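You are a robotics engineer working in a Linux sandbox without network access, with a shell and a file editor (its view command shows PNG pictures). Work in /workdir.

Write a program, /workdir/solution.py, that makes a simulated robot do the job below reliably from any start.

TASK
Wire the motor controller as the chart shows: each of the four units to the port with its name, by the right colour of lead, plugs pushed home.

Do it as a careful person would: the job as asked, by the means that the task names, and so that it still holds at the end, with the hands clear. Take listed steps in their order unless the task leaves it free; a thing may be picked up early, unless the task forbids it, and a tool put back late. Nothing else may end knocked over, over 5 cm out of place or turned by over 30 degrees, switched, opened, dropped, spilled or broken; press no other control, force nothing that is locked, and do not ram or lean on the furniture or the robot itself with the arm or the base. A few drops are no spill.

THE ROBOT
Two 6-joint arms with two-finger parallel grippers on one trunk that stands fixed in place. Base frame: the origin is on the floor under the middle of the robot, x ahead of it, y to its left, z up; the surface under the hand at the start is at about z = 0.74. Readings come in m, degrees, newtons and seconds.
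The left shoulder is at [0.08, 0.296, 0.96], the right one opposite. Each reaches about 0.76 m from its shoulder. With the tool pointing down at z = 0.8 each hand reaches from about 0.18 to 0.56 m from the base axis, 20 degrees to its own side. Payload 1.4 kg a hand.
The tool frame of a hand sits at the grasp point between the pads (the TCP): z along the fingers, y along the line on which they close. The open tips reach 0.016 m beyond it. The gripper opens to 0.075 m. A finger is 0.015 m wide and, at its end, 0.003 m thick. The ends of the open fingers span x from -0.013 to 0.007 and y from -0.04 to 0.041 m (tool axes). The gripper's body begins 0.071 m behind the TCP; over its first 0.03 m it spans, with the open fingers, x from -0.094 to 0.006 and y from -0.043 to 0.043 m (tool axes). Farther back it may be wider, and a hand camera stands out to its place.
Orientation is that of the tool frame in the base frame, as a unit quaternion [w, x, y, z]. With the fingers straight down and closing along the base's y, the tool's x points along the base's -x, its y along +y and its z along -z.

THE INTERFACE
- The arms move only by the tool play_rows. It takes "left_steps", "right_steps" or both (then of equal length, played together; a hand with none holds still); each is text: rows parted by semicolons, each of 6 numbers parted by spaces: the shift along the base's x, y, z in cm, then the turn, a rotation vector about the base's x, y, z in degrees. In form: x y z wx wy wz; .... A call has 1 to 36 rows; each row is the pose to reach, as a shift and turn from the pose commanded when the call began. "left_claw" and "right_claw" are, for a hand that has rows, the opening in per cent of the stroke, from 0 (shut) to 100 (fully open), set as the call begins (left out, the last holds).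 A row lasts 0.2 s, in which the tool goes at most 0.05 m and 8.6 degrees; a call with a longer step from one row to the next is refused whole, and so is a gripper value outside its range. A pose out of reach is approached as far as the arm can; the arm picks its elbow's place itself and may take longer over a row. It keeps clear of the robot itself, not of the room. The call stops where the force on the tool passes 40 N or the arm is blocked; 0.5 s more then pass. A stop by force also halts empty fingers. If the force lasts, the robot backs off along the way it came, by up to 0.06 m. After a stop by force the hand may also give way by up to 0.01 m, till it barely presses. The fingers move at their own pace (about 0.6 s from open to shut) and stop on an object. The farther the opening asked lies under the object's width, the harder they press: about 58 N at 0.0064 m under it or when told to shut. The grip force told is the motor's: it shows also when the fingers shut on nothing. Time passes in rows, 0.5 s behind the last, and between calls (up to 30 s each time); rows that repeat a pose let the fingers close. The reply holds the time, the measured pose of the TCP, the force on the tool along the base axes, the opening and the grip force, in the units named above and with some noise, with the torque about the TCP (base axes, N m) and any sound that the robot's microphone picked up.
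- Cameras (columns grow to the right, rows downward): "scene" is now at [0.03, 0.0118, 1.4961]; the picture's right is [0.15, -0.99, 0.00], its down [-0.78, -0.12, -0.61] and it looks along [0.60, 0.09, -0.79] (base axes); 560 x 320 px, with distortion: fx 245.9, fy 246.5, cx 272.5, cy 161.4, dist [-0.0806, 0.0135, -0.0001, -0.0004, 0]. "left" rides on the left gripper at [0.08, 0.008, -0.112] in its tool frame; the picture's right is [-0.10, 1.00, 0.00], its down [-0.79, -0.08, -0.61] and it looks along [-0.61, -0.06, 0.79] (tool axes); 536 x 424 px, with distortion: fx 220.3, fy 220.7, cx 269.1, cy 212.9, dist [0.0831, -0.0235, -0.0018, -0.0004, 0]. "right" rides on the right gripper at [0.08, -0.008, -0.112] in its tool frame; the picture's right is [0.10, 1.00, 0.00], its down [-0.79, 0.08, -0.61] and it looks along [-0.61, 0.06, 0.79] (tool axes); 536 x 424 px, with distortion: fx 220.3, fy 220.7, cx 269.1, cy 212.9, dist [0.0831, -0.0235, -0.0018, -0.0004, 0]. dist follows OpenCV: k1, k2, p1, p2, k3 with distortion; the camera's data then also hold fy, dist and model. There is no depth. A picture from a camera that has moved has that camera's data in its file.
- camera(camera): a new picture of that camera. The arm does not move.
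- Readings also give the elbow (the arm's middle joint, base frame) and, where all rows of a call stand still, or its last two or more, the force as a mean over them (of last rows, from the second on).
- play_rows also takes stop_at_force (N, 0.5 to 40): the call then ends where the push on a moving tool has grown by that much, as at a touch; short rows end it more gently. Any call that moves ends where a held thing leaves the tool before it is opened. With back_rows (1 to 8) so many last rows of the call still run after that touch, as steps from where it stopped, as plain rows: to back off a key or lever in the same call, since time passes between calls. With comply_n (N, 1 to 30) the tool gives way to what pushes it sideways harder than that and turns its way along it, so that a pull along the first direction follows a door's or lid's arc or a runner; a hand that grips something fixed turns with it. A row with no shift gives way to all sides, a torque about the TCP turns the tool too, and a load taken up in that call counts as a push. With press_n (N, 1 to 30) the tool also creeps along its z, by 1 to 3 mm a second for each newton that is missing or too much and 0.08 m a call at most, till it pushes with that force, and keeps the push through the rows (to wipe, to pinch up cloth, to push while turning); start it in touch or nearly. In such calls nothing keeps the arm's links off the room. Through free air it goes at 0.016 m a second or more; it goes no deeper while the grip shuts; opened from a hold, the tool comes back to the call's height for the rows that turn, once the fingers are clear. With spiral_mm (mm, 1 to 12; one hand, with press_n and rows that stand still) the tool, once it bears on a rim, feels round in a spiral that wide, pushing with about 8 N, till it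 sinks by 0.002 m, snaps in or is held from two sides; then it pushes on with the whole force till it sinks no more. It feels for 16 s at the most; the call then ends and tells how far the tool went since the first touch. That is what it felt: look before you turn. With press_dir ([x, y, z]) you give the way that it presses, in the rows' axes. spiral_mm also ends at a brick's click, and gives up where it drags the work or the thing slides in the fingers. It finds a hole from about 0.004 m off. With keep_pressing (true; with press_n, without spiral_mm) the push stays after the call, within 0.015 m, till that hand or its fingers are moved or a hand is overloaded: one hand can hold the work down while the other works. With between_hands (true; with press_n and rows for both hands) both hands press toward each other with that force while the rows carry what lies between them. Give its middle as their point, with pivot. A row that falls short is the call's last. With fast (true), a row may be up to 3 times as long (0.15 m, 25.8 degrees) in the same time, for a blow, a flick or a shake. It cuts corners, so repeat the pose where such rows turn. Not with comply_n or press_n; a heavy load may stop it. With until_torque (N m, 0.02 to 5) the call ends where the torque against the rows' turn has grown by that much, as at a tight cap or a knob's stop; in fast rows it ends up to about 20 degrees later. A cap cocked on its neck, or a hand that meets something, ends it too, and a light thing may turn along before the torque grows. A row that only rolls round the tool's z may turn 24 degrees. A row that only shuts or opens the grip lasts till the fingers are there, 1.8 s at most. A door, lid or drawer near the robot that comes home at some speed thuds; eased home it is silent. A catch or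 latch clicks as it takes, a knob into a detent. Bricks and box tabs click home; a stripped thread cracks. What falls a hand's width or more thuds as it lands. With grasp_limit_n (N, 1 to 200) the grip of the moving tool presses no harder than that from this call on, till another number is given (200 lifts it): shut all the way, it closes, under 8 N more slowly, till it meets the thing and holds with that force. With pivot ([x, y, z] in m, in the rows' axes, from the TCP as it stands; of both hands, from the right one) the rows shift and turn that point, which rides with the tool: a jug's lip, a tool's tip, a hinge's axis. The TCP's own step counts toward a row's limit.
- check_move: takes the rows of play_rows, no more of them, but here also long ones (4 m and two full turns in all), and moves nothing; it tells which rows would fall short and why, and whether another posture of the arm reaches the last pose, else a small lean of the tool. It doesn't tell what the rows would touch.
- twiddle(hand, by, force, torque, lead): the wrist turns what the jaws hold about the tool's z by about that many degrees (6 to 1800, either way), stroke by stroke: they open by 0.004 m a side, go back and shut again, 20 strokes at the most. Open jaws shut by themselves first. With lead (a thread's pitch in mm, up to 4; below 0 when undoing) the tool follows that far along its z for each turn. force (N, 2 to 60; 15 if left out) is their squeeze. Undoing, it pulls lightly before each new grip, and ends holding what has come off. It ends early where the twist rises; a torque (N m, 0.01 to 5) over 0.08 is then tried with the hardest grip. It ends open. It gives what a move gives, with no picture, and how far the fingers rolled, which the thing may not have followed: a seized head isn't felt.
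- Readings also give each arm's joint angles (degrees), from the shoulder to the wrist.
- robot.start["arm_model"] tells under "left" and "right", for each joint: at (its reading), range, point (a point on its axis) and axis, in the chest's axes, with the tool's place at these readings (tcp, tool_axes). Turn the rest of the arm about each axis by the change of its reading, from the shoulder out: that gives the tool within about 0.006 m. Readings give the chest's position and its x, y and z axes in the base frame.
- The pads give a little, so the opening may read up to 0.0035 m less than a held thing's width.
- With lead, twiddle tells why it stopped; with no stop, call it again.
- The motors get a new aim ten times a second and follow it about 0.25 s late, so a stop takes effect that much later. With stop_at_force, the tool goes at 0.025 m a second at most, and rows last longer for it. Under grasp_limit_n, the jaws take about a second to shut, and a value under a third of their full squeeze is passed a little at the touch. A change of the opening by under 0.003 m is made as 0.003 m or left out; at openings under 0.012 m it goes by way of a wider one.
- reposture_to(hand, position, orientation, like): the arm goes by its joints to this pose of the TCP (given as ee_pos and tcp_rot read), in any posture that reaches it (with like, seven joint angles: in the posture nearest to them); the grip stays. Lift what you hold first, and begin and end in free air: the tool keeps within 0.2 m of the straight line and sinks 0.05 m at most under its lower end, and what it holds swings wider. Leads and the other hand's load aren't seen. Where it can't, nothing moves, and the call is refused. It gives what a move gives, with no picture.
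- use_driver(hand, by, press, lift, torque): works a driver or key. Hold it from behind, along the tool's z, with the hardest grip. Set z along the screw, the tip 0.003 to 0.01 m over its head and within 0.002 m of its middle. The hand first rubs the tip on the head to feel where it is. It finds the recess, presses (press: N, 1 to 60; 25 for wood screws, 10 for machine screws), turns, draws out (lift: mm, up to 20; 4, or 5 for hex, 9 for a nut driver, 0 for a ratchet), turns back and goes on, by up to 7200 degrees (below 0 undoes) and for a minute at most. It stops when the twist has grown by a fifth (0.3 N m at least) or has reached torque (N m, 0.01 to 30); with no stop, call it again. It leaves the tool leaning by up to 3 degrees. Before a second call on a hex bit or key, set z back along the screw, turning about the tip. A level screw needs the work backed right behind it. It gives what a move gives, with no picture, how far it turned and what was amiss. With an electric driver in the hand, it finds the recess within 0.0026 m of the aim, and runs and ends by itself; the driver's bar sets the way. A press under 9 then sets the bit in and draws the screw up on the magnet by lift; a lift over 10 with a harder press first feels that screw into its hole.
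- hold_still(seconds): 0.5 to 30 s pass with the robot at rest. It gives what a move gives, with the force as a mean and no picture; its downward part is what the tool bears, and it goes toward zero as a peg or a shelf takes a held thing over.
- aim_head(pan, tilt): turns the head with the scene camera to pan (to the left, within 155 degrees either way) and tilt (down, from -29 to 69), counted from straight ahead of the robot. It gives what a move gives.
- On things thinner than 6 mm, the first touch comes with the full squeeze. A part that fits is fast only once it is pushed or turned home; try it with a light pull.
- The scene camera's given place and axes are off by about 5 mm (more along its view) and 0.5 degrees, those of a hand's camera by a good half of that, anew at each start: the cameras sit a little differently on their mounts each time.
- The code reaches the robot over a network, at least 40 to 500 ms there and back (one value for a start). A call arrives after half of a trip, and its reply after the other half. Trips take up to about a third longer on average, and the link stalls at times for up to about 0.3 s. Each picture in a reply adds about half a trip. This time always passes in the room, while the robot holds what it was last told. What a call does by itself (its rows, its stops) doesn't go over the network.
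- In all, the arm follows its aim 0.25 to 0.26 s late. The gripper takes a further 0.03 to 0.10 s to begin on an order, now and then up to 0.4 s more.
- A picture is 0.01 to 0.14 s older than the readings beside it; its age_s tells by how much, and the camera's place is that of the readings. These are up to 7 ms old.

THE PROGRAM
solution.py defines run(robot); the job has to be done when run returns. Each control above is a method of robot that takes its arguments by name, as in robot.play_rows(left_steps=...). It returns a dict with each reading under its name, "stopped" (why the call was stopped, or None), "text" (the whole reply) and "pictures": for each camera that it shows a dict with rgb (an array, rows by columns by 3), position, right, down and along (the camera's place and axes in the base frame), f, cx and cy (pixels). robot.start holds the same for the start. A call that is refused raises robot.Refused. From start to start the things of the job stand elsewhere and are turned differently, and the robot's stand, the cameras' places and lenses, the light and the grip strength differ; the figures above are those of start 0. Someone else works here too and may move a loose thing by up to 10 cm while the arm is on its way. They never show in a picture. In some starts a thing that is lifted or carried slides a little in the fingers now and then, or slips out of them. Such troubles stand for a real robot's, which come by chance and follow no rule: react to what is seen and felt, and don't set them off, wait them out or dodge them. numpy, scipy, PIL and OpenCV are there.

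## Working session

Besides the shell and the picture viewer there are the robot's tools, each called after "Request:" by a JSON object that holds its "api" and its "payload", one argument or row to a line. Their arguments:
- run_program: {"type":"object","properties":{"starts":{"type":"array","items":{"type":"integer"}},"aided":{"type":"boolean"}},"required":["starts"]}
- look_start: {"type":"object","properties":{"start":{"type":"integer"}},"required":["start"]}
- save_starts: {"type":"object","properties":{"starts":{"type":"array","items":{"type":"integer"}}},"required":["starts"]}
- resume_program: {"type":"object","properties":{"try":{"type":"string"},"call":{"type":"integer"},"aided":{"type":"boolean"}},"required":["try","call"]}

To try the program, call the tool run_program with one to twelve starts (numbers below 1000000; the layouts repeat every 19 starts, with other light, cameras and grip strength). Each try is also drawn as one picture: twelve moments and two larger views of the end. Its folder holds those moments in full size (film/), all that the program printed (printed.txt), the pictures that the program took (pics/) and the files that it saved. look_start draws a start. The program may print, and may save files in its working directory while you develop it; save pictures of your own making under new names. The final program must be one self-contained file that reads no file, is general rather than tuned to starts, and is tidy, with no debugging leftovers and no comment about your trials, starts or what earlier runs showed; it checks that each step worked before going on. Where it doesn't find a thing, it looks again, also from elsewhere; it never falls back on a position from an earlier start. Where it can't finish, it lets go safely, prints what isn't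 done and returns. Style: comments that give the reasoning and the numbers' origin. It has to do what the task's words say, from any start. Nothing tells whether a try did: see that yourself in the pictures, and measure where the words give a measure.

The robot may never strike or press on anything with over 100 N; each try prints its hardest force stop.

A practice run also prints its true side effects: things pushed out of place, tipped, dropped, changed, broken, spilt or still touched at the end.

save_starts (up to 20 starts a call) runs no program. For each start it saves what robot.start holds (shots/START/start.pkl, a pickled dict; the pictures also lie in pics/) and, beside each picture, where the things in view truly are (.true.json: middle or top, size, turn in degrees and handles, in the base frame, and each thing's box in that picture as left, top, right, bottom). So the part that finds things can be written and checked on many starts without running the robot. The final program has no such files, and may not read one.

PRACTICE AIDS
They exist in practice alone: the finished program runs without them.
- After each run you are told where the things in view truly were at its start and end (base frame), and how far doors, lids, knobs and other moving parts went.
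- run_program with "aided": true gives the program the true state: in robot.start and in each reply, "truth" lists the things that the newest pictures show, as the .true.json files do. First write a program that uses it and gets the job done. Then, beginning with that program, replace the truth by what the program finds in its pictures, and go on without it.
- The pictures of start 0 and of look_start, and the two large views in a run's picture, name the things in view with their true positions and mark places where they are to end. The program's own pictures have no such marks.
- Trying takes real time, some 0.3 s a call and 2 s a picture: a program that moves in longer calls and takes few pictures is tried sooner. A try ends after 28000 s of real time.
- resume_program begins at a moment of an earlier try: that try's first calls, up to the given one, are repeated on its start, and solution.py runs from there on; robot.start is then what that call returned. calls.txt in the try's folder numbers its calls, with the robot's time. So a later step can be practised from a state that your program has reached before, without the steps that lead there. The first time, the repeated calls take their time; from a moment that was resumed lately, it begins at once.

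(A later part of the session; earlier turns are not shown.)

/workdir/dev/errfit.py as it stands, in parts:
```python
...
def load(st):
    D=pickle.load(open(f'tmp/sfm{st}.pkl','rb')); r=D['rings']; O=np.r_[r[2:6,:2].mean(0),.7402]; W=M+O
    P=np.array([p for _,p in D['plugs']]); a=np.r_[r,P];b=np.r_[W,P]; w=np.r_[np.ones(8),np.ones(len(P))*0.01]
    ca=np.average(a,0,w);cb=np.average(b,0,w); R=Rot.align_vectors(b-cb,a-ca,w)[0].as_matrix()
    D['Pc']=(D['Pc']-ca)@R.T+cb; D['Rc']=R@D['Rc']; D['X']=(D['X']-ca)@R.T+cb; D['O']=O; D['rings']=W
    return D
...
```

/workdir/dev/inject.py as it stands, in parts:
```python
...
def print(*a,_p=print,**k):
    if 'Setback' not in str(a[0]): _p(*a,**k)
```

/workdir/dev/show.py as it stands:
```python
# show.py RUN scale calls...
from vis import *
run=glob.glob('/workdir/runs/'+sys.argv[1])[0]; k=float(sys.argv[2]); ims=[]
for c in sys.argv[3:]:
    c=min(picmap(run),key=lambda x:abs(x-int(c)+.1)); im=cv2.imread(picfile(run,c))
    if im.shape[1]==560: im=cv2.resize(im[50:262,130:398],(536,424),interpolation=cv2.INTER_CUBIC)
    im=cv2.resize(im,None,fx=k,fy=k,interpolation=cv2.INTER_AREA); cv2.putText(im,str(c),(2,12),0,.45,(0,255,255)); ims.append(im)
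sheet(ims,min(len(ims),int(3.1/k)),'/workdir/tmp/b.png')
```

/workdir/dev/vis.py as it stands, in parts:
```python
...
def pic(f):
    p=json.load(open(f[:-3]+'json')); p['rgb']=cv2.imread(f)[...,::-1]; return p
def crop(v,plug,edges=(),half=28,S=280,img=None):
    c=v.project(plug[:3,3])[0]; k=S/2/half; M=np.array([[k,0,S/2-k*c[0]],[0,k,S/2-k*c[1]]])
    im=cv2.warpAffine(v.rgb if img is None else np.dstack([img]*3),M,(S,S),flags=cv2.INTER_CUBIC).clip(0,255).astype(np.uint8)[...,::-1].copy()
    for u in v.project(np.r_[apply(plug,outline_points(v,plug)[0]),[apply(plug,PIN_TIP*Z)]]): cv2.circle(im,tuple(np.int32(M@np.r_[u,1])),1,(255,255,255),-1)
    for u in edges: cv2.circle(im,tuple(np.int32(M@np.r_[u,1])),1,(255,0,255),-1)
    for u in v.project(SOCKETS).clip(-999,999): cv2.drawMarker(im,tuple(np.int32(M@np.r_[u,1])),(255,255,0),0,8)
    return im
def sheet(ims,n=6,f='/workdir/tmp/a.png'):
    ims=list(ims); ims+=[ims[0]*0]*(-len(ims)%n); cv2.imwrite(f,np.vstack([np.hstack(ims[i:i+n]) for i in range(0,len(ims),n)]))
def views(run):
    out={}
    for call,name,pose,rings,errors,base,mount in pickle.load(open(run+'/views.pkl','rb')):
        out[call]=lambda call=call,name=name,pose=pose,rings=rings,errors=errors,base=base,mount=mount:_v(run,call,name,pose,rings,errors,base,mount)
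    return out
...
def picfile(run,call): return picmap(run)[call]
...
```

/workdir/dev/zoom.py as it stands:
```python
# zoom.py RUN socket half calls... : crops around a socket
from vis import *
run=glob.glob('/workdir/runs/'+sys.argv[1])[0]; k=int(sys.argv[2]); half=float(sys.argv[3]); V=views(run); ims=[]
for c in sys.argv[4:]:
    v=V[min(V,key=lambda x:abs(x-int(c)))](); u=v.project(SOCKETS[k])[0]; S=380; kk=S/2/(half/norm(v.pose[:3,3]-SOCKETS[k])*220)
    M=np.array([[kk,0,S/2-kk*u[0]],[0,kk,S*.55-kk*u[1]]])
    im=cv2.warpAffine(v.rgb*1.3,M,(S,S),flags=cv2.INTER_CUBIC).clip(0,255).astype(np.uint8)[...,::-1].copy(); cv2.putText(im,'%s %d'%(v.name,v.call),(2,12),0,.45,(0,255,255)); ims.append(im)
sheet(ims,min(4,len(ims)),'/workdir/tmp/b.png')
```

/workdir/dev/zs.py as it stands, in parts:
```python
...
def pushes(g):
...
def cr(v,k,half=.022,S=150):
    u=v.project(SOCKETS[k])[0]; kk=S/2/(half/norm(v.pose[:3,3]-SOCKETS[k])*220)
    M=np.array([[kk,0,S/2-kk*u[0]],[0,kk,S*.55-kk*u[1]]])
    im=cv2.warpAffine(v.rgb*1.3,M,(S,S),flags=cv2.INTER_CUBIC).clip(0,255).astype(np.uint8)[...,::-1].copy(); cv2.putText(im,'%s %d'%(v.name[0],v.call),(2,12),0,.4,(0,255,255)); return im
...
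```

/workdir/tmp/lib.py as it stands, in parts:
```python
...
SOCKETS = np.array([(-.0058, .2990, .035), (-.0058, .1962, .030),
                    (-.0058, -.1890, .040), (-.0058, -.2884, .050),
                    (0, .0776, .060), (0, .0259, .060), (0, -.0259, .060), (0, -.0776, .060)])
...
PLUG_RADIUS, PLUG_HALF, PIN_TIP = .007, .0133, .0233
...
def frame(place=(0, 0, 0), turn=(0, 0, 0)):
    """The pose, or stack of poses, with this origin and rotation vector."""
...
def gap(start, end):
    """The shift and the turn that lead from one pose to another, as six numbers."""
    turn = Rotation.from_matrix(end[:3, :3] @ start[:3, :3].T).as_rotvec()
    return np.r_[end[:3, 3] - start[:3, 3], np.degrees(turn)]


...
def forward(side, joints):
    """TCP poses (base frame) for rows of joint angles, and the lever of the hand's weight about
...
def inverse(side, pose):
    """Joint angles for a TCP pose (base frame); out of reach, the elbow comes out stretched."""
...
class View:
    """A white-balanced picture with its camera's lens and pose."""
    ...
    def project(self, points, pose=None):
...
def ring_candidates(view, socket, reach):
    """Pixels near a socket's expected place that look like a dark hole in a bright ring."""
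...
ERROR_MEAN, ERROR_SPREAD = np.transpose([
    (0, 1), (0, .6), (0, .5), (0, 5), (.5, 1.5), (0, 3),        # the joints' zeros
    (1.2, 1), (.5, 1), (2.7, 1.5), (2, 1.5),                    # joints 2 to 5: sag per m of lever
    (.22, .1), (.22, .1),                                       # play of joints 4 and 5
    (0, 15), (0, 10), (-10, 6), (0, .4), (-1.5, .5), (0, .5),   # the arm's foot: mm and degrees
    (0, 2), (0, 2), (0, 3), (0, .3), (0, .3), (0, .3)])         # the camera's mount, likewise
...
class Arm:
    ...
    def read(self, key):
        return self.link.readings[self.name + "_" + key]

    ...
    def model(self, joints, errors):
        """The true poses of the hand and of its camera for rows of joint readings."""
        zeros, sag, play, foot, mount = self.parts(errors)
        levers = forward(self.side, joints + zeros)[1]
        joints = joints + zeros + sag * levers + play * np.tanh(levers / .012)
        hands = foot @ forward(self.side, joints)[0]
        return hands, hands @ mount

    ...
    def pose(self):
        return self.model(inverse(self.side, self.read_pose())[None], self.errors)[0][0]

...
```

```bash
cd /workdir/dev && cat > t_piv2.py <<'E'
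import glob,re,sys
import numpy as np
R=[]
for g in sys.argv[1:]:
  for run in sorted(glob.glob('/workdir/runs/'+g)):
    try: lines=open(run+'/log.txt').read().splitlines()
    except: continue
    cur=None
    for l in lines:
        w=l.split()
        if len(w)<2: continue
        if w[1]=='==': sock=' '.join(w[2:5])
        if w[1]=='near' and 'tilt' in w: near=(w[2],int(w[-1]))
        if w[1]=='lie': lie=w[2]
        if w[1]=='held': held=w[2]
        if w[1]=='ring': cur=dict(run=run[-11:],call=w[0],sock=sock,near=near,fits=[],taps=0,out='',held=held,lie=lie); R.append(cur)
        if cur and w[1]=='fit' and len(cur['fits'])<3: cur['fits'].append([float(x) for x in re.findall(r'-?\d+\.?\d*',l)[1:]])
        if cur and w[1]=='tap': cur['taps']+=1
        if cur and w[1]=='PUSH': cur['out']=w[2]
        if cur and w[1]=='TROUBLE': cur['out']+=' '+' '.join(w[2:9]); cur=None
        if w[1]=='survey': cur=None
R=[r for r in R if len(r['fits'])==3]
T=np.array([r['fits'][0][-1] for r in R]); P=np.array([r['fits'][2][4] for r in R])
print(len(R),np.bincount(T.astype(int).clip(0,15)))
print('pivot fit for tilt<=3: pct',np.percentile(P[T<=3],[1,5,16,50,84,95,99]))
for r in R:
    f=r['fits']
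    if f[0][-1]>=5 or r['taps']>1: print(r['run'],r['call'],r['sock'],'lie',r['lie'],r['near'],r['held'],'tilt',f[0][-1],'dz',f[0][2],'dx',f[1][0],'piv',f[2][4],f[1][6],f[2][6],'taps',r['taps'],r['out'])
E
python t_piv2.py '03[2-9]*' '042*' '044*' '059*'
```

```text
Traceback (most recent call last):
  File "/workdir/dev/t_piv2.py", line 16, in <module>
    if w[1]=='ring': cur=dict(run=run[-11:],call=w[0],sock=sock,near=near,fits=[],taps=0,out='',held=held,lie=lie); R.append(cur)
                                                                     ^^^^
NameError: name 'near' is not defined
```

```bash
cd /workdir/dev && sed -i "s/^    cur=None$/    cur=near=held=lie=sock=None/" t_piv2.py && python t_piv2.py '03[2-9]*' '042*' '044*' '059*'
```

```text
390 [ 54 265  31  10   4   1   1   2   2   3   3   2   1   1   1   9]
pivot fit for tilt<=3: pct [-10.823  -4.21   -2.156  -0.3     0.9     3.005   7.023]
033_start19 232 green WHEEL unit lie None None 0.0132 tilt 11.0 dz 3.4 dx -3.4 piv -0.0 0.47 10.0 taps 2  stopped in row 3 (right hand): the
033_start19 295 green WHEEL unit lie None None 0.0135 tilt 8.0 dz 4.2 dx -0.0 piv -0.0 0.58 9.0 taps 1 13
033_start23 195 green WHEEL unit lie None None 0.0137 tilt 10.0 dz -1.6 dx -4.3 piv -0.0 0.65 -7.0 taps 5  the green plug does not find the
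033_start23 282 green WHEEL unit lie None None 0.0139 tilt 38.0 dz 0.8 dx -6.2 piv -0.0 0.25 -13.0 taps 1 23r the plug does not snap into the
034_start22 152 green WHEEL unit lie None None 0.0135 tilt 1.0 dz 0.2 dx 3.5 piv 0.8 1.0 1.0 taps 2 13
034_start29 188 green WHEEL unit lie None None 0.0134 tilt 22.0 dz -0.1 dx -0.9 piv -9.2 0.43 0.38 taps 1  stopped in row 3 (right hand): the
034_start30 336 blue KEYS unit lie None None 0.0134 tilt 1.0 dz -0.5 dx 3.3 piv -2.4 0.68 0.73 taps 2 17
034_start43 303 green WHEEL unit lie None None 0.0147 tilt 1.0 dz -1.8 dx -5.9 piv -4.8 0.69 0.85 taps 5  the green plug does not find the
034_start43 760 red PEDAL port lie None None 0.0132 tilt 6.0 dz -5.6 dx -3.6 piv -8.6 0.5 0.6 taps 0  the red plug is not where the
034_start43 852 red PEDAL port lie None None 0.0132 tilt 10.0 dz 5.5 dx -2.8 piv -8.8 0.67 0.64 taps 1  stopped in row 3 (left hand): the
034_start43 920 green WHEEL port lie None None 0.0147 tilt 12.0 dz -0.6 dx -1.7 piv 9.6 0.39 0.6 taps 0  the green plug is not where the
034_start43 1086 red PEDAL port lie None None 0.0132 tilt 17.0 dz 7.9 dx -5.2 piv -8.0 0.39 0.72 taps 0  the red plug is not where the
034_start45 261 green WHEEL unit lie None None 0.0134 tilt 29.0 dz 1.8 dx -3.3 piv 31.2 0.29 0.71 taps 1 23r the plug does not snap into the
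034_start45 317 green WHEEL unit lie None None 0.0134 tilt 28.0 dz 2.7 dx -1.9 piv 13.4 0.27 0.23 taps 1 23r the plug does not snap into the
034_start45 1072 green WHEEL unit lie None None 0.0137 tilt 27.0 dz 0.1 dx -0.9 piv -1.0 0.23 0.31 taps 1  stopped in row 3 (right hand): the
034_start45 1123 green WHEEL unit lie None None 0.014 tilt 33.0 dz -1.6 dx 1.1 piv -19.5 0.2 0.59 taps 1 23r the plug does not snap into the
034_start46 154 green WHEEL unit lie None None 0.0136 tilt 5.0 dz 0.6 dx -2.1 piv 3.8 1.0 0.91 taps 1 13
034_start46 424 blue KEYS unit lie None None 0.0154 tilt 13.0 dz 6.8 dx -2.4 piv -12.5 0.35 0.97 taps 0  the blue plug is not where the
034_start46 540 blue KEYS unit lie None None 0.015 tilt 7.0 dz 7.6 dx -2.8 piv -8.1 0.65 0.82 taps 0  the blue plug is not where the
034_start46 572 blue KEYS unit lie None None 0.0147 tilt 9.0 dz -0.0 dx -2.3 piv -10.6 0.54 0.96 taps 0  the blue plug is not where the
034_start46 623 blue KEYS unit lie None None 0.014 tilt 15.0 dz 8.3 dx -1.5 piv -11.2 0.6 0.89 taps 0  the blue plug is not where the
034_start46 691 blue KEYS unit lie None None 0.0136 tilt 16.0 dz 9.8 dx -2.6 piv -7.6 0.68 0.86 taps 0  the blue plug is not where the
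042_start61 233 yellow LAMP unit lie 13.6 ('0', 90) 0.0141 tilt 14.0 dz -0.2 dx 1.7 piv -5.7 1.0 1.0 taps 1 25 the plug does not snap into the
042_start61 500 blue KEYS port lie 8.4 ('0', 90) 0.0118 tilt 8.0 dz 0.7 dx 2.1 piv -4.3 0.44 0.64 taps 0  stopped in row 1 (right hand): the
042_start63 129 green WHEEL unit lie 2.7 ('0', 90) 0.014 tilt 1.0 dz 0.6 dx -4.6 piv 11.7 0.25 0.55 taps 2 13
042_start64 334 blue KEYS port lie 23.1 ('0', 58) 0.0151 tilt 9.0 dz 1.0 dx -0.7 piv 10.0 0.48 0.76 taps 2 13
042_start66 453 red PEDAL unit lie 3.6 ('0', 90) 0.0136 tilt 1.0 dz -0.6 dx 0.2 piv 5.7 0.72 1.0 taps 2 23
044_start74 232 green WHEEL unit lie 4.8 ('0', 90) 0.0132 tilt 7.0 dz 0.3 dx 2.2 piv -7.5 0.62 0.96 taps 1 23
059_start81 495 red PEDAL unit lie -0.2 ('0', 99) 0.0132 tilt 10.0 dz 3.0 dx -0.9 piv -5.1 0.89 0.85 taps 3 23 the plug does not snap into the
059_start92 961 blue KEYS unit lie -0.2 ('0', 99) 0.014 tilt 9.0 dz 3.1 dx 2.0 piv -8.6 0.43 0.39 taps 1 23 the plug does not snap into the
059_start92 1063 blue KEYS unit lie -0.9 ('0', 104) 0.0136 tilt 11.0 dz 8.7 dx -2.2 piv -14.3 0.54 0.68 taps 0  the blue plug is not where the
```

```bash
cd /workdir/dev && cat > zs3.py <<'E'
from zs import *
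ims=[]
for a in sys.argv[1:]:
  g,k=a.split(':')
  for p in pushes(g):
    if p['k']!=int(k): continue
    V=views(p['run']); after=sorted(c for c in V if c>p['push'])[:2]
    vs=[V[c]() for c in after]; vs.sort(key=lambda v:v.name!=p['arm'])
    plug=frame(SOCKETS[p['k']]+PLUG_HALF*Z,p['yaw']*Z)@frame(turn=180*Y)
    ims+=[crop(v,plug,half=.04/norm(v.pose[:3,3]-plug[:3,3])*220,S=330,) for v in vs]
sheet(ims,4,'/workdir/tmp/b.png')
E
python zs3.py 059_start94:4 059_start92:4 059_start79:2 059_start79:3 059_start93:7 059_start82:3
```

```text
(no output)
```

View /workdir/tmp/b.png

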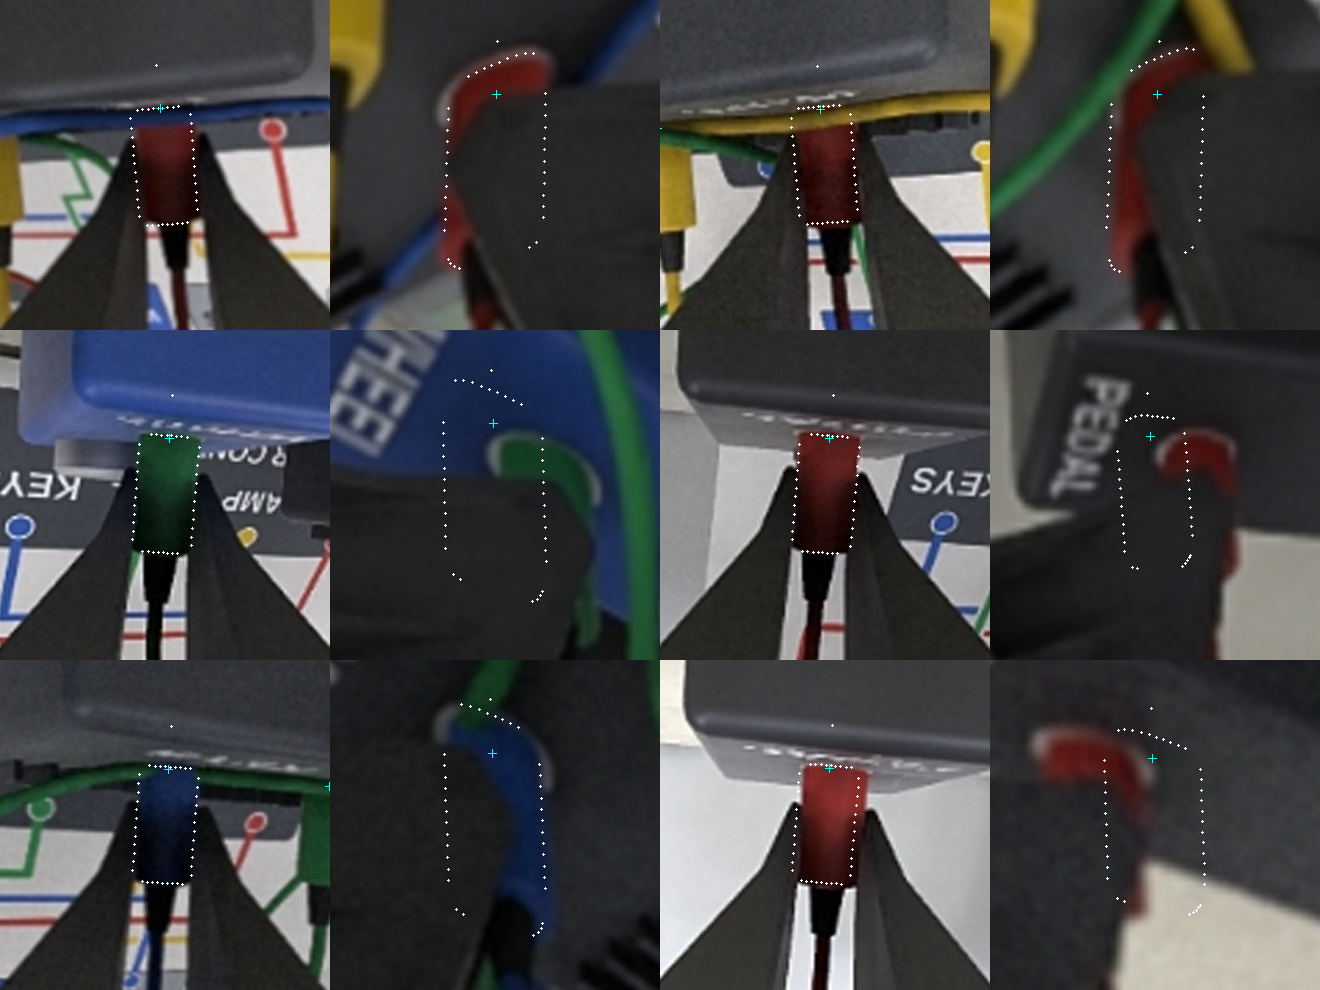

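```bash
cd /workdir/dev && cat > /tmp/q.py <<'E'
from zs import *
for a in ('059_start79:2','059_start79:3','059_start82:3','059_start82:2','059_start94:4','042_start60:2'):
  g,k=a.split(':')
  for p in pushes(g):
    if p['k']!=int(k): continue
    L=pickle.load(open(p['run']+'/log.pkl','rb')); V=views(p['run']); h='left' if p['arm']=='right' else 'right'
    print(a)
    for c in sorted(V):
        if p['ring']<=c<=p['push']+3:
            v=V[c]()
            if v.name==h:
                j=[L[i][2] for i in range(c+1) if h+'_ee_pos' in L[i][2]][-1]
                print('  ',c,j['time'],j[h+'_joint angles'],j[h+'_ee_pos'],list(v.rings),v.project(SOCKETS[p['k']])[0].round(1))
E
python - < /tmp/q.py; python zoom.py 059_start79 2 .04 132 133 134 135 146 147 148 149 150 151 152 153
```

```text
059_start79:2
   130 221.8 [37.1, 45.1, 0.0, 58.2, 24.9, 88.4, 0.7] [0.5523, -0.0782, 0.965] [] [132.1  49.3]
   146 259.4 [37.1, 45.2, 0.0, 58.2, 24.9, 88.4, 0.7] [0.5524, -0.0781, 0.9647] [] [132.3  49.4]
   151 267.4 [37.1, 45.2, 0.0, 58.2, 24.9, 88.4, 0.7] [0.5524, -0.0781, 0.9647] [] [132.2  49.3]
059_start79:3
   436 809.9 [43.9, 48.7, 0.0, 49.5, 32.3, 68.9, -19.4] [0.4756, -0.1633, 0.9749] [] [263.4 108. ]
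   452 847.5 [43.9, 48.7, 0.0, 49.5, 32.3, 68.9, -19.4] [0.4757, -0.1633, 0.975] [] [263.4 108. ]
   457 855.5 [43.9, 48.7, 0.0, 49.5, 32.3, 68.9, -19.4] [0.4757, -0.1633, 0.975] [] [263.4 107.9]
059_start82:3
   674 1143.3 [38.3, 55.4, 0.0, 38.9, 45.7, 91.7, -1.0] [0.5398, -0.0716, 0.9384] [] [132.8 105.1]
   691 1179.8 [38.3, 55.4, 0.0, 38.9, 45.7, 91.7, -1.0] [0.5398, -0.0716, 0.9385] [] [132.8 104.8]
   696 1187.2 [38.3, 55.4, 0.0, 38.9, 45.7, 91.7, -1.0] [0.5398, -0.0716, 0.9386] [] [132.8 104.8]
059_start82:2
   133 207.8 [33.3, 50.9, 0.0, 50.6, 38.4, 90.8, -1.1] [0.5615, -0.0259, 0.9241] [] [117.4  63.2]
   147 241.3 [33.3, 50.9, 0.0, 50.6, 38.4, 90.8, -1.1] [0.5615, -0.0259, 0.9241] [] [117.4  63.2]
   152 248.7 [33.3, 50.9, 0.0, 50.6, 38.4, 90.8, -1.1] [0.5615, -0.0259, 0.9241] [] [117.4  63.2]
059_start94:4
   483 906.9 [34.0, 45.9, 0.0, 54.8, 35.5, 94.5, -1.8] [0.562, 0.021, 0.9533] [] [402.8  55.9]
   498 943.8 [34.0, 45.9, 0.0, 54.8, 35.5, 94.4, -1.8] [0.562, 0.021, 0.9534] [] [402.9  55.7]
   504 951.9 [34.0, 45.9, 0.0, 54.8, 35.5, 94.4, -1.8] [0.562, 0.021, 0.9534] [] [402.9  55.7]
042_start60:2
   129 241.9 [37.0, 44.8, 0.0, 59.6, 23.4, 88.3, 0.6] [0.5532, -0.078, 0.9627] [] [133.2  46.9]
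   141 266.9 [37.0, 44.8, 0.0, 59.6, 23.4, 88.3, 0.6] [0.5533, -0.0779, 0.9629] [] [133.1  47. ]
   146 276.1 [37.0, 44.8, 0.0, 59.6, 23.4, 88.3, 0.6] [0.5533, -0.0779, 0.9629] [] [133.1  47. ]
```

```bash
cd /workdir/dev && cat > /tmp/q.py <<'E'
from zs import *
ims=[];n=0
for g in ('059*','044*','042*'):
  for p in pushes(g):
    W={x[0]:x for x in pickle.load(open(p['run']+'/views.pkl','rb'))}; n+=1
    if p['k'] in W[p['ring']][3]: continue
    v=views(p['run'])[p['ring']]()
    cand=ring_candidates(v,SOCKETS[p['k']],.03)
    print(p['run'][-7:],p['k'],v.name,p['ring'],list(v.rings),[(c-v.project(SOCKETS[p['k']])[0]).round(1).tolist() for c in cand],round(norm(v.pose[:3,3]-SOCKETS[p['k']]),2))
    if not v.rings:
        im=cr(v,p['k'],.035,160); cv2.drawMarker(im,(80,88),(255,255,0),0,8); ims.append(im)
print(n); sheet(ims,9,'/workdir/tmp/b.png')
E
python - < /tmp/q.py; grep -E ' (cal|look) ' ../runs/059_start79/log.txt | head -50 | cut -c1-200
```

```text
start76 0 right 250 [1, 4] [] 0.42
start78 7 left 280 [] [] 0.28
start78 3 left 426 [] [[1.0, 0.3]] 0.42
start79 2 left 130 [] [[10.5, 10.5]] 0.28
start79 4 right 386 [] [] 0.28
start79 3 left 436 [] [[7.5, 3.2]] 0.32
start81 2 left 148 [] [] 0.28
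start81 0 right 243 [1, 4] [] 0.39
start81 1 right 339 [4] [] 0.3
start82 2 left 133 [] [[-5.3, 1.0]] 0.29
start82 7 left 579 [4] [] 0.28
start82 3 left 674 [] [[-8.9, 0.5]] 0.35
start86 3 left 387 [] [[-0.4, -0.4]] 0.41
start92 0 right 281 [1, 4] [] 0.39
start92 1 right 1096 [] [] 0.31
start93 1 right 329 [] [] 0.27
start94 7 left 343 [4] [] 0.28
start94 1 right 388 [4] [] 0.33
start94 4 right 483 [] [] 0.28
start67 3 left 417 [] [] 0.42
start69 7 left 256 [] [] 0.28
start70 0 right 272 [1, 4] [] 0.42
start70 7 left 316 [] [] 0.28
start71 6 right 85 [5] [] 0.25
start72 3 left 442 [] [[0.1, -0.4]] 0.42
start73 0 right 261 [1] [] 0.38
start74 6 right 539 [] [] 0.27
start75 7 left 446 [4] [] 0.28
start75 1 right 543 [4] [] 0.32
start80 0 right 238 [1, 4] [[-0.3, -0.2]] 0.42
start58 0 right 217 [4, 1] [[0.0, -0.3]] 0.42
start59 7 left 253 [] [] 0.28
start59 1 right 298 [] [] 0.28
start59 3 left 340 [] [[0.1, -0.2]] 0.43
start60 2 left 129 [] [[10.0, 9.8]] 0.27
start60 3 left 411 [] [[7.5, 2.6]] 0.32
start62 1 right 321 [] [] 0.28
start63 2 left 129 [] [[-5.1, 1.2]] 0.3
start63 1 right 293 [] [] 0.3
start63 7 left 337 [] [] 0.26
start63 3 left 424 [] [[-4.6, 1.2]] 0.35
start65 5 left 173 [4] [[0.2, -0.0]] 0.26
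start65 7 left 305 [4] [] 0.28
242
6    look l [0, 1, 4, 5, 6] [-6.1 -2.6  3.6] [2.87 6.12 2.35]
8    look l [4, 5, 6, 7] [3.5 1.3 0.9] [ 0.3   0.65 -0.08]
12    look l [1, 4, 5, 6, 7] [0.9 1.3 0.3] [-0.05 -0.15  0.15]
15    look l [0, 1] [-3.   0.4 -1.1] [-0.15  0.11  0.12]
26    look l [1, 4] [ 1.4 -0.1  1.4] [-0.05 -0.16 -0.09]
30 cal left 11 [-0.4, 0.0, 0.0, 7.2, 2.1, 1.2, 1.3, 0.1, 1.3, 2.1, 0.2, 0.2, 16.4, -7.8, -11.8, 0.4, -1.4, 0.1, -0.2, -0.5, -0.7, 0.0, 0.0, 0.0]
33    look r [2, 3, 4, 5, 6, 7] [-2.7  2.   4.6] [ 0.16 -2.65  2.72]
35    look r [4, 5, 6, 7] [-3.9  0.5 -1.3] [ 0.32 -0.74 -0.04]
37    look r [2, 3, 5, 6, 7] [ 0.5 -1.6  0.2] [-0.12  0.35  0.06]
39    look r [2, 4, 5, 6, 7] [2.2 0.  0.6] [-0.09 -0.05 -0.2 ]
42    look r [2, 3] [-1.4  2.2 -1.6] [0.08 0.31 0.1 ]
53    look r [2, 3, 7] [ 0.4 -1.3  2.3] [-0.03 -0.14  0.09]
57 cal right 11 [0.9, -0.2, 0.1, -3.2, 0.8, -1.8, 1.4, 0.2, 1.3, 2.0, 0.2, 0.3, -13.0, -1.4, -5.8, 0.2, -1.2, 0.2, -2.9, 3.8, -1.3, 0.1, 0.1, 0.2]
67    look l [] [0. 0. 0.] [0. 0. 0.]
73    look l [0] [-0.4 -1.9  1. ] [ 0.05 -0.15 -0.17]
129    look r [2, 3] [0.2 1.  1.2] [-0.15  0.09  0.06]
130    look l [] [0. 0. 0.] [0. 0. 0.]
146    look l [] [0. 0. 0.] [0. 0. 0.]
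151    look l [] [0. 0. 0.] [0. 0. 0.]
152    look r [] [0. 0. 0.] [0. 0. 0.]
161    look r [] [0. 0. 0.] [0. 0. 0.]
165    look r [] [0. 0. 0.] [0. 0. 0.]
169    look r [] [0. 0. 0.] [0. 0. 0.]
171    look r [] [0. 0. 0.] [0. 0. 0.]
200    look r [] [0. 0. 0.] [0. 0. 0.]
227    look l [] [0. 0. 0.] [0. 0. 0.]
229    look l [] [0. 0. 0.] [0. 0. 0.]
232    look l [4] [-0.9 -0.5 -2.3] [ 0.07  0.27 -0.07]
234    look l [] [0. 0. 0.] [0. 0. 0.]
262    look l [] [0. 0. 0.] [0. 0. 0.]
277    look r [] [0. 0. 0.] [0. 0. 0.]
291    look r [] [0. 0. 0.] [0. 0. 0.]
306    look l [] [0. 0. 0.] [0. 0. 0.]
312    look l [] [0. 0. 0.] [0. 0. 0.]
313    look r [] [0. 0. 0.] [0. 0. 0.]
326    look l [] [0. 0. 0.] [0. 0. 0.]
330    look l [] [0. 0. 0.] [0. 0. 0.]
332    look l [] [0. 0. 0.] [0. 0. 0.]
355    look r [] [0. 0. 0.] [0. 0. 0.]
360    look l [] [0. 0. 0.] [0. 0. 0.]
361    look r [] [0. 0. 0.] [0. 0. 0.]
370    look l [] [0. 0. 0.] [0. 0. 0.]
372    look l [] [0. 0. 0.] [0. 0. 0.]
374    look l [] [0. 0. 0.] [0. 0. 0.]
377    look l [] [0. 0. 0.] [0. 0. 0.]
379    look l [] [0. 0. 0.] [0. 0. 0.]
385    look l [4] [0.8 1.3 0.1] [ 0.08 -0.04 -0.  ]
386    look r [] [0. 0. 0.] [0. 0. 0.]
403    look r [] [0. 0. 0.] [0. 0. 0.]
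409    look l [] [0. 0. 0.] [0. 0. 0.]
```

View /workdir/tmp/b.png

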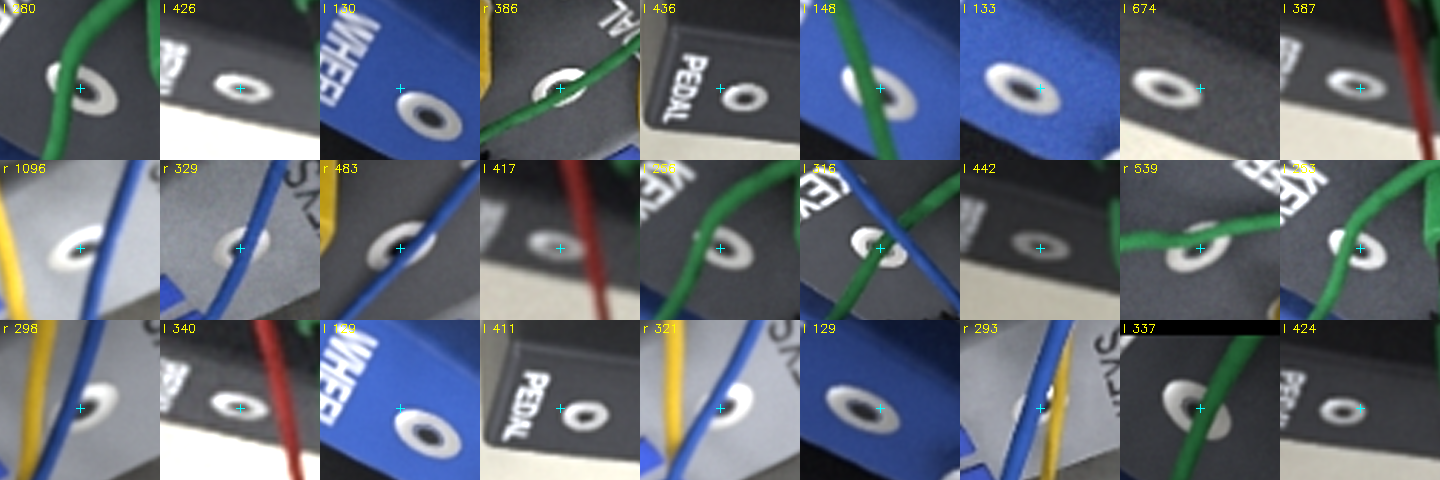

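```bash
cd /workdir/dev && cat > /tmp/q.py <<'E'
from zs import *
np.set_printoptions(suppress=True,precision=1,linewidth=200)
for g,cs in (('059_start79',(6,8,12,84,130,436)),('059_start82',(8,133,674)),('059_start94',(8,135))):
    run='/workdir/runs/'+g; L=pickle.load(open(run+'/log.pkl','rb')); V=views(run)
    print(g,[(k,v) for k,v in L[0][2].items() if 'chest' in k])
    for c in cs:
        c=min((x for x in V if V[x]().name=='left' and abs(x-c)<12),key=lambda x:abs(x-c)) if c not in V else c
        v=V[c](); h=v.name; raw=View(pic(picfile(run,c)))
        j=[L[i][2] for i in range(c+1) if h+'_ee_pos' in L[i][2]][-1]
        hand=raw.pose@inv(v.arm.mount); q=inverse(v.arm.side,hand); back=forward(v.arm.side,q[None])[0][0]
        print(c,h,j[h+'_joint angles'],q,gap(hand,back)*[1e3,1e3,1e3,1,1,1],(hand[:3,3]-j[h+'_ee_pos'])*1e3,j[h+'_ft_force'],j.get('chest position'),list(v.rings))
E
python - < /tmp/q.py; grep ' cal ' ../runs/042_start6[03]/log.txt ../runs/059_start{79,82}/log.txt; python show.py 059_start79 1 130 436
```

```text
059_start79 [('chest position', [0.0002, 0.0001, 0.9599]), ('chest axes', [[1.0, -0.0004, 0.0], [0.0004, 1.0, 0.0], [0.0, 0.0, 1.0]])]
6 left [11.2, 28.0, 0.0, 81.5, 46.3, 92.2, 6.6] [11.2 28.  81.5 46.3 92.2  6.6] [0. 0. 0. 0. 0. 0.] [-0.2  0.1 -0. ] [-6.9, 1.2, -1.9] [0.0002, 0.0001, 0.9599] [5, 0, 4, 6, 1]
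8 left [25.0, 27.2, 0.0, 85.3, 29.9, 89.4, 2.4] [25.1 27.2 85.3 30.  89.5  2.4] [ 0.  0.  0.  0. -0.  0.] [-0.1 -0.1 -0.3] [-5.6, 2.4, -1.2] [0.0002, 0.0001, 0.9599] [6, 4, 7, 5]
12 left [22.3, 24.2, 0.0, 86.0, 45.4, 85.1, -33.3] [ 22.3  24.1  86.   45.5  85.2 -33.3] [ 0. -0.  0. -0. -0.  0.] [ 0.1 -0.1 -0.1] [0.6, -0.1, 1.5] [0.0002, 0.0001, 0.9599] [1, 4, 5, 6, 7]
80 left [34.4, 30.7, 0.0, 110.5, -26.9, 87.4, -0.1] [ 34.5  30.7 110.6 -26.9  87.5  -0.2] [-0.  0.  0.  0. -0.  0.] [-0.3  0.1 -0.6] [-4.3, 2.9, 0.9] [0.0002, 0.0001, 0.9599] [2, 7, 6, 5]
130 left [37.1, 45.1, 0.0, 58.2, 24.9, 88.4, 0.7] [37.1 45.1 58.2 24.9 88.5  0.6] [ 0.  0.  0.  0. -0.  0.] [ 0.2  0.2 -0.4] [3.3, -3.0, 1.2] [0.0002, 0.0001, 0.9599] []
436 left [43.9, 48.7, 0.0, 49.5, 32.3, 68.9, -19.4] [ 43.9  48.5  49.8  32.2  69.  -19.5] [ 0.  0.  0. -0.  0.  0.] [-0.3  0.3 -0.1] [-7.5, 6.6, -1.6] [0.0002, 0.0001, 0.9599] []
059_start82 [('chest position', [-0.0001, 0.0, 0.9599]), ('chest axes', [[1.0, -0.0004, 0.0], [0.0004, 1.0, 0.0], [0.0, 0.0, 1.0]])]
8 left [23.9, 35.6, 0.0, 74.2, 42.5, 91.2, 0.4] [23.9 35.5 74.3 42.5 91.1  0.3] [ 0.  0. -0. -0. -0.  0.] [-0.1  0.  -0.1] [-7.3, 3.3, -1.6] [-0.0001, 0.0, 0.9599] [2, 6, 5, 7, 4]
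133 left [33.3, 50.9, 0.0, 50.6, 38.4, 90.8, -1.1] [33.3 50.8 50.8 38.4 90.7 -1.1] [-0.  0. -0. -0.  0. -0.] [-0.3  0.2 -0. ] [-6.9, 3.7, -1.7] [-0.0001, 0.0, 0.9599] []
674 left [38.3, 55.4, 0.0, 38.9, 45.7, 91.7, -1.0] [38.3 55.3 39.1 45.6 91.6 -1. ] [ 0. -0. -0.  0.  0. -0.] [-0.2  0.3 -0.1] [-7.3, 5.5, -2.4] [-0.0001, 0.0, 0.9599] []
059_start94 [('chest position', [0.0, 0.0001, 0.9599]), ('chest axes', [[1.0, -0.0004, 0.0], [0.0004, 1.0, 0.0], [0.0, 0.0, 1.0]])]
8 left [20.0, 30.2, 0.0, 82.7, 36.6, 90.7, -3.8] [20.  30.1 82.8 36.6 90.8 -3.8] [0. 0. 0. 0. 0. 0.] [-0.1 -0.1  0. ] [2.0, -0.4, 0.8] [0.0, 0.0001, 0.9599] [2, 4, 5, 6, 7]
129 left [35.8, 50.6, 0.0, 50.0, 35.7, 93.9, 0.4] [35.8 50.5 50.1 35.7 94.   0.4] [ 0.  0.  0. -0. -0.  0.] [0.1 0.3 0.1] [-6.9, 5.1, -2.4] [0.0, 0.0001, 0.9599] [2]
../runs/042_start60/log.txt:30 cal left 11 [-0.4, 0.1, 0.0, 7.3, 2.1, 1.1, 1.4, 0.0, 1.7, 2.2, 0.2, 0.3, 16.7, -7.3, -11.5, 0.4, -1.4, 0.1, -1.9, 1.6, -0.6, -0.1, 0.0, 0.1]
../runs/042_start60/log.txt:57 cal right 11 [1.0, -0.1, 0.2, -3.2, 0.7, -1.5, 1.2, -0.1, 1.1, 2.1, 0.2, 0.3, -13.0, -0.8, -5.9, 0.2, -1.2, 0.2, -1.8, 3.8, -1.8, 0.3, -0.0, 0.1]
../runs/042_start63/log.txt:30 cal left 11 [0.1, -0.4, 0.3, -3.9, -0.3, 1.7, 1.2, -0.0, 0.5, 2.1, 0.2, 0.3, -7.6, 5.0, -8.3, -0.1, -1.4, -0.0, -1.1, 0.1, -1.4, 0.2, -0.2, -0.1]
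../runs/042_start63/log.txt:57 cal right 11 [-0.4, -0.2, 0.1, 1.9, -2.5, -0.9, 1.6, 0.2, 1.3, 1.9, 0.2, 0.2, 17.9, -1.1, -10.3, 0.1, -1.3, -0.1, -0.8, 2.0, 2.1, -0.2, 0.2, 0.2]
../runs/059_start79/log.txt:30 cal left 11 [-0.4, 0.0, 0.0, 7.2, 2.1, 1.2, 1.3, 0.1, 1.3, 2.1, 0.2, 0.2, 16.4, -7.8, -11.8, 0.4, -1.4, 0.1, -0.2, -0.5, -0.7, 0.0, 0.0, 0.0]
../runs/059_start79/log.txt:57 cal right 11 [0.9, -0.2, 0.1, -3.2, 0.8, -1.8, 1.4, 0.2, 1.3, 2.0, 0.2, 0.3, -13.0, -1.4, -5.8, 0.2, -1.2, 0.2, -2.9, 3.8, -1.3, 0.1, 0.1, 0.2]
../runs/059_start82/log.txt:30 cal left 11 [0.6, -0.4, 0.3, -4.1, -0.3, 2.1, 1.3, -0.0, 0.4, 2.4, 0.2, 0.3, -17.3, 11.0, -7.1, -0.1, -1.3, -0.1, -1.8, 1.8, 3.7, -0.1, -0.1, 0.0]
../runs/059_start82/log.txt:57 cal right 11 [-0.7, -0.3, 0.2, 2.0, -2.3, -0.8, 1.3, 0.2, 1.4, 2.1, 0.2, 0.3, 4.0, 4.3, -9.5, -0.1, -1.3, -0.2, 0.1, 3.2, -2.8, -0.0, 0.0, 0.0]
```

View /workdir/tmp/b.png

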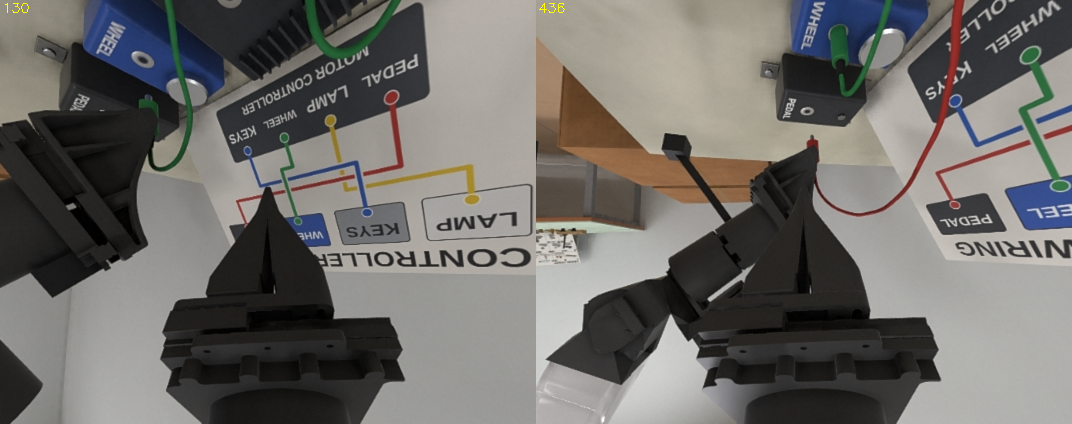

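```bash
cd /workdir/dev && cat > /tmp/q.py <<'E'
from zs import *
np.set_printoptions(suppress=True,precision=1,linewidth=200)
rows={}
for g in ('059*','044*','042*'):
  for p in pushes(g):
    W=pickle.load(open(p['run']+'/views.pkl','rb'))
    v=views(p['run'])[p['ring']]()
    e=[x for x in W if x[1]==v.name and x[0]<62][-1][4]
    raw=View(pic(picfile(p['run'],p['ring']))); q=inverse(v.arm.side,raw.pose@inv(v.arm.mount)); v.pose=v.arm.model(q[None],e)[1][0]
    cand=[c-v.project(SOCKETS[p['k']])[0] for c in ring_candidates(v,SOCKETS[p['k']],.03)]
    val=ERROR_MEAN+ERROR_SPREAD*e
    if cand:
        c=min(cand,key=norm); st=int(p['run'].split('start')[1])
        rows.setdefault((round(val[3],1),st%19,st,v.name[0]),[]).append('%d[%d,%d,%d]:%.0f,%.0f'%(p['k'],q[0],q[2],q[3],*c))
for k in sorted(rows): print(*k,' '.join(rows[k]))
E
python - < /tmp/q.py
```

```text
-4.3 2 59 l 2[39,42,41]:-0,2 5[18,67,43]:1,0 3[34,53,39]:1,0 4[16,68,43]:1,1
-4.1 2 78 l 2[39,41,42]:0,1 5[21,73,41]:-0,-0 3[33,47,41]:1,0
-4.1 6 82 l 2[33,50,38]:-6,0 5[16,76,41]:-0,0 3[38,39,45]:-11,-0
-3.9 6 63 l 2[32,51,38]:-5,1 5[16,66,44]:2,2 3[40,43,45]:-4,2
-3.6 16 92 r 6[20,81,38]:-0,0 4[30,57,36]:2,1 1[34,40,40]:1,2
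-3.4 16 73 r 6[21,81,28]:0,1 1[34,39,42]:1,0 4[28,54,48]:-0,0
-3.2 3 60 r 6[19,81,38]:-0,0 0[36,50,37]:1,-0 1[34,42,39]:1,0 4[28,56,47]:1,0
-3.2 3 79 r 0[36,49,38]:0,-0 1[34,41,39]:-0,0
-3.1 11 68 r 6[20,81,28]:1,1 0[36,51,36]:0,0 1[34,46,38]:-0,1 7[11,81,37]:-0,-0 4[29,57,36]:-0,1
-3.1 14 71 l 2[34,46,38]:-0,2 7[25,76,29]:-0,0 3[36,42,44]:-0,-0
-2.6 17 93 l 2[36,41,41]:1,1 5[17,68,41]:1,0 7[30,63,34]:1,1 3[38,45,40]:-0,1
-2.3 17 74 l 2[36,39,41]:0,2 5[18,85,36]:0,-0 7[28,63,43]:0,1 3[39,47,39]:-0,1
-2.1 10 67 l 2[40,45,38]:0,1 5[23,76,38]:-1,0 7[31,43,51]:-0,1 4[17,72,39]:1,-0
-2.0 1 58 l 2[32,51,45]:-0,1 5[9,86,35]:1,0 3[39,44,39]:-0,1
-1.9 1 77 l 2[32,52,44]:0,1 5[11,79,37]:1,1 3[39,47,37]:-1,1
-1.8 10 86 l 2[40,44,38]:0,1 5[23,76,38]:1,0 7[31,43,51]:1,1 3[34,52,37]:0,0 4[16,80,37]:0,-1
-1.7 5 62 r 6[19,82,35]:-0,0 0[37,51,35]:1,0 4[29,54,46]:0,0
-1.7 5 81 r 6[19,81,36]:-1,0 4[28,58,44]:0,1
-1.3 16 73 l 2[36,45,37]:0,1 5[16,82,35]:0,0 7[30,66,31]:0,1 3[39,49,37]:-1,0
-1.3 18 75 l 2[33,48,46]:-0,2 5[13,78,36]:0,-0 3[36,38,42]:1,2
-1.2 16 92 l 2[36,45,37]:-0,2 5[16,81,37]:-0,-0 7[30,66,31]:0,1 3[38,47,37]:0,1
-1.2 18 94 l 2[35,50,35]:0,2 5[11,86,34]:0,-0 3[37,42,43]:1,1
-1.0 8 65 r 6[20,83,34]:-1,0 0[38,53,34]:0,-0 1[40,39,38]:0,1 4[29,57,44]:-0,0
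-1.0 18 75 r 6[26,73,38]:-1,0 0[46,35,45]:-0,0 4[33,55,35]:-0,0
-0.9 18 94 r 6[26,71,39]:-1,0 0[46,39,41]:0,-0
-0.6 9 66 r 6[20,83,35]:-1,0 0[38,56,32]:0,-0 1[41,44,36]:1,0 4[29,58,44]:-0,0
-0.6 13 70 r 6[24,74,38]:-1,-0 1[39,53,32]:1,-0 4[32,56,35]:1,-0
-0.4 4 80 l 2[34,55,31]:-0,2 5[11,83,33]:1,0 7[22,77,36]:1,0 3[39,44,38]:-1,1
-0.4 9 66 l 2[35,41,38]:-1,1 5[16,82,35]:0,-0 7[27,65,40]:-0,0 3[38,47,36]:-2,1
-0.4 17 74 r 6[21,86,24]:-0,-0 0[35,53,33]:-1,-0 1[39,44,35]:-0,0 4[30,63,31]:-0,0
-0.3 1 58 r 6[26,76,26]:-0,0 0[40,61,29]:1,-0 1[39,50,33]:1,0 7[21,85,24]:-1,0 4[32,56,34]:1,0
-0.3 1 77 r 6[27,76,27]:0,0 0[42,40,38]:2,-0 1[39,52,33]:1,0 7[19,81,25]:0,1 4[33,58,34]:1,0
-0.3 4 61 l 2[34,53,32]:0,2 5[10,80,35]:1,1 3[39,45,36]:-1,1
-0.3 17 93 r 6[21,85,24]:0,0 0[36,55,32]:0,-0 4[28,61,42]:0,0
-0.2 0 57 r 6[24,72,38]:-0,0 0[44,38,40]:-0,-0 1[39,49,33]:0,0 4[32,56,34]:1,0
-0.2 0 76 r 6[24,71,37]:1,-0 1[38,45,35]:-0,0 4[32,49,38]:0,1
-0.1 12 69 r 6[22,86,23]:-0,1 0[38,57,31]:0,-0 1[40,45,35]:1,0 4[29,59,43]:0,0
-0.0 10 86 r 6[13,91,31]:-1,-0 0[39,50,33]:1,0 1[34,60,28]:2,-0
0.1 10 67 r 6[13,91,31]:-1,0 0[38,48,34]:0,0 1[33,60,27]:2,0
0.4 12 69 l 2[39,56,31]:-0,-0 5[17,87,32]:1,0 3[36,65,29]:1,-0
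0.4 15 72 r 6[17,93,21]:-1,1 0[40,48,33]:2,-0 1[34,59,27]:1,0 4[25,73,36]:0,-0
0.7 15 72 l 2[41,47,34]:-0,1 5[24,80,34]:1,0 7[32,48,46]:0,0 3[35,55,33]:0,-0
0.9 0 76 l 2[33,56,40]:0,1 5[11,82,33]:1,1 7[24,82,33]:-0,1 3[41,52,33]:-1,2
0.9 7 64 l 2[36,45,36]:0,2 5[16,74,36]:-0,1 3[39,52,33]:-1,0
1.0 0 57 l 2[33,54,40]:1,1 5[11,82,33]:1,0 7[23,80,34]:0,0 3[35,49,35]:0,1
1.3 11 68 l 2[39,57,29]:1,1 5[19,88,22]:-0,-0 3[36,68,27]:-1,1
1.7 13 70 l 2[33,55,39]:-1,1 5[11,82,32]:0,1 3[35,47,35]:-1,1
1.9 6 63 r 6[23,87,21]:-1,0 0[38,57,29]:1,-0 4[30,61,40]:-1,0
2.0 6 82 r 6[23,86,21]:0,1 0[38,56,29]:0,0 1[42,43,34]:1,1 4[30,61,40]:-1,1
2.4 5 81 l 5[17,76,33]:0,0 7[28,70,36]:-0,0 3[39,53,32]:-1,1 3[39,51,33]:-2,0
2.5 5 62 l 2[36,50,32]:-1,1 5[17,85,32]:0,-0 7[29,70,36]:0,0 3[39,55,30]:-1,1
2.8 14 71 r 0[47,46,36]:1,-0 1[41,54,28]:1,-0 4[35,61,28]:1,-1
3.5 8 65 l 2[36,52,30]:0,3 5[17,76,33]:-0,1 3[39,55,29]:-1,1
3.8 7 64 r 6[20,88,29]:-0,-0 0[38,59,27]:-1,0 1[36,56,27]:0,0 7[13,81,32]:-1,-0 4[29,62,39]:0,1
4.0 4 61 r 6[26,78,31]:-0,-0 0[45,45,32]:1,0 0[45,44,32]:-1,0 1[41,56,26]:0,0 4[34,62,26]:-0,0 7[20,75,32]:-1,0
4.3 4 80 r 6[27,77,32]:-1,-0 0[38,44,32]:-0,1 1[39,42,35]:-1,1 4[34,47,43]:-0,0
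4.6 2 59 r 6[17,97,16]:1,-0 0[40,55,26]:1,1
4.7 2 78 r 6[15,95,26]:1,-0 0[41,59,24]:1,1 1[36,66,21]:1,1 4[26,82,28]:-0,0
7.2 3 79 l 2[37,58,24]:9,10 5[16,90,26]:0,0 7[30,76,20]:2,2 3[43,49,32]:7,4
7.3 3 60 l 2[36,59,23]:9,10 5[16,91,25]:-0,0 7[28,76,29]:0,1 3[43,51,31]:7,3
```

```bash
cd /workdir/dev && cat > /tmp/q.py <<'E'
from zs import *
np.set_printoptions(suppress=True,precision=1,linewidth=200)
for g in ('059_start79','059_start82','059_start78'):
    run='/workdir/runs/'+g; L=pickle.load(open(run+'/log.pkl','rb')); W=pickle.load(open(run+'/views.pkl','rb')); V=views(run)
    t=[t for t in L[0][2]['truth'] if 'controller' in t['name']][0]; print(g,t['centre'],t.get('yaw'),L[0][2]['left_joint angles'],L[0][2]['left_ee_pos'],inv(W[0][5])[:3,3].round(3).tolist())
    P=[x['centre'] for x in L[-1][2]['truth'] if 'plug' in x['name'] and x['centre'][2]>.81]; T=frame((*np.mean(P,0)[:2],.74)); print(P)
    e=[x for x in W if x[1]=='left' and x[0]<62][-1][4]
    for x in W:
        if x[1]!='left' or not (x[3] or x[0] in (130,436,133,674)): continue
        v=V[x[0]](); raw=View(pic(picfile(run,x[0]))); hand=raw.pose@inv(v.arm.mount); q=inverse(1,hand); h,c=v.arm.model(q[None],e)
        d=gap(hand,T@h[0])
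        print(x[0],q.round().astype(int),(d[:3]*1e3).round(),round(norm(d[:3])*1e3),d[3:],round(norm(d[3:]),1),len(x[3]),round(norm(gap(c[0],v.pose)[3:]),2))
E
python - < /tmp/q.py
```

```text
Traceback (most recent call last):
  File "<stdin>", line 5, in <module>
IndexError: list index out of range
```

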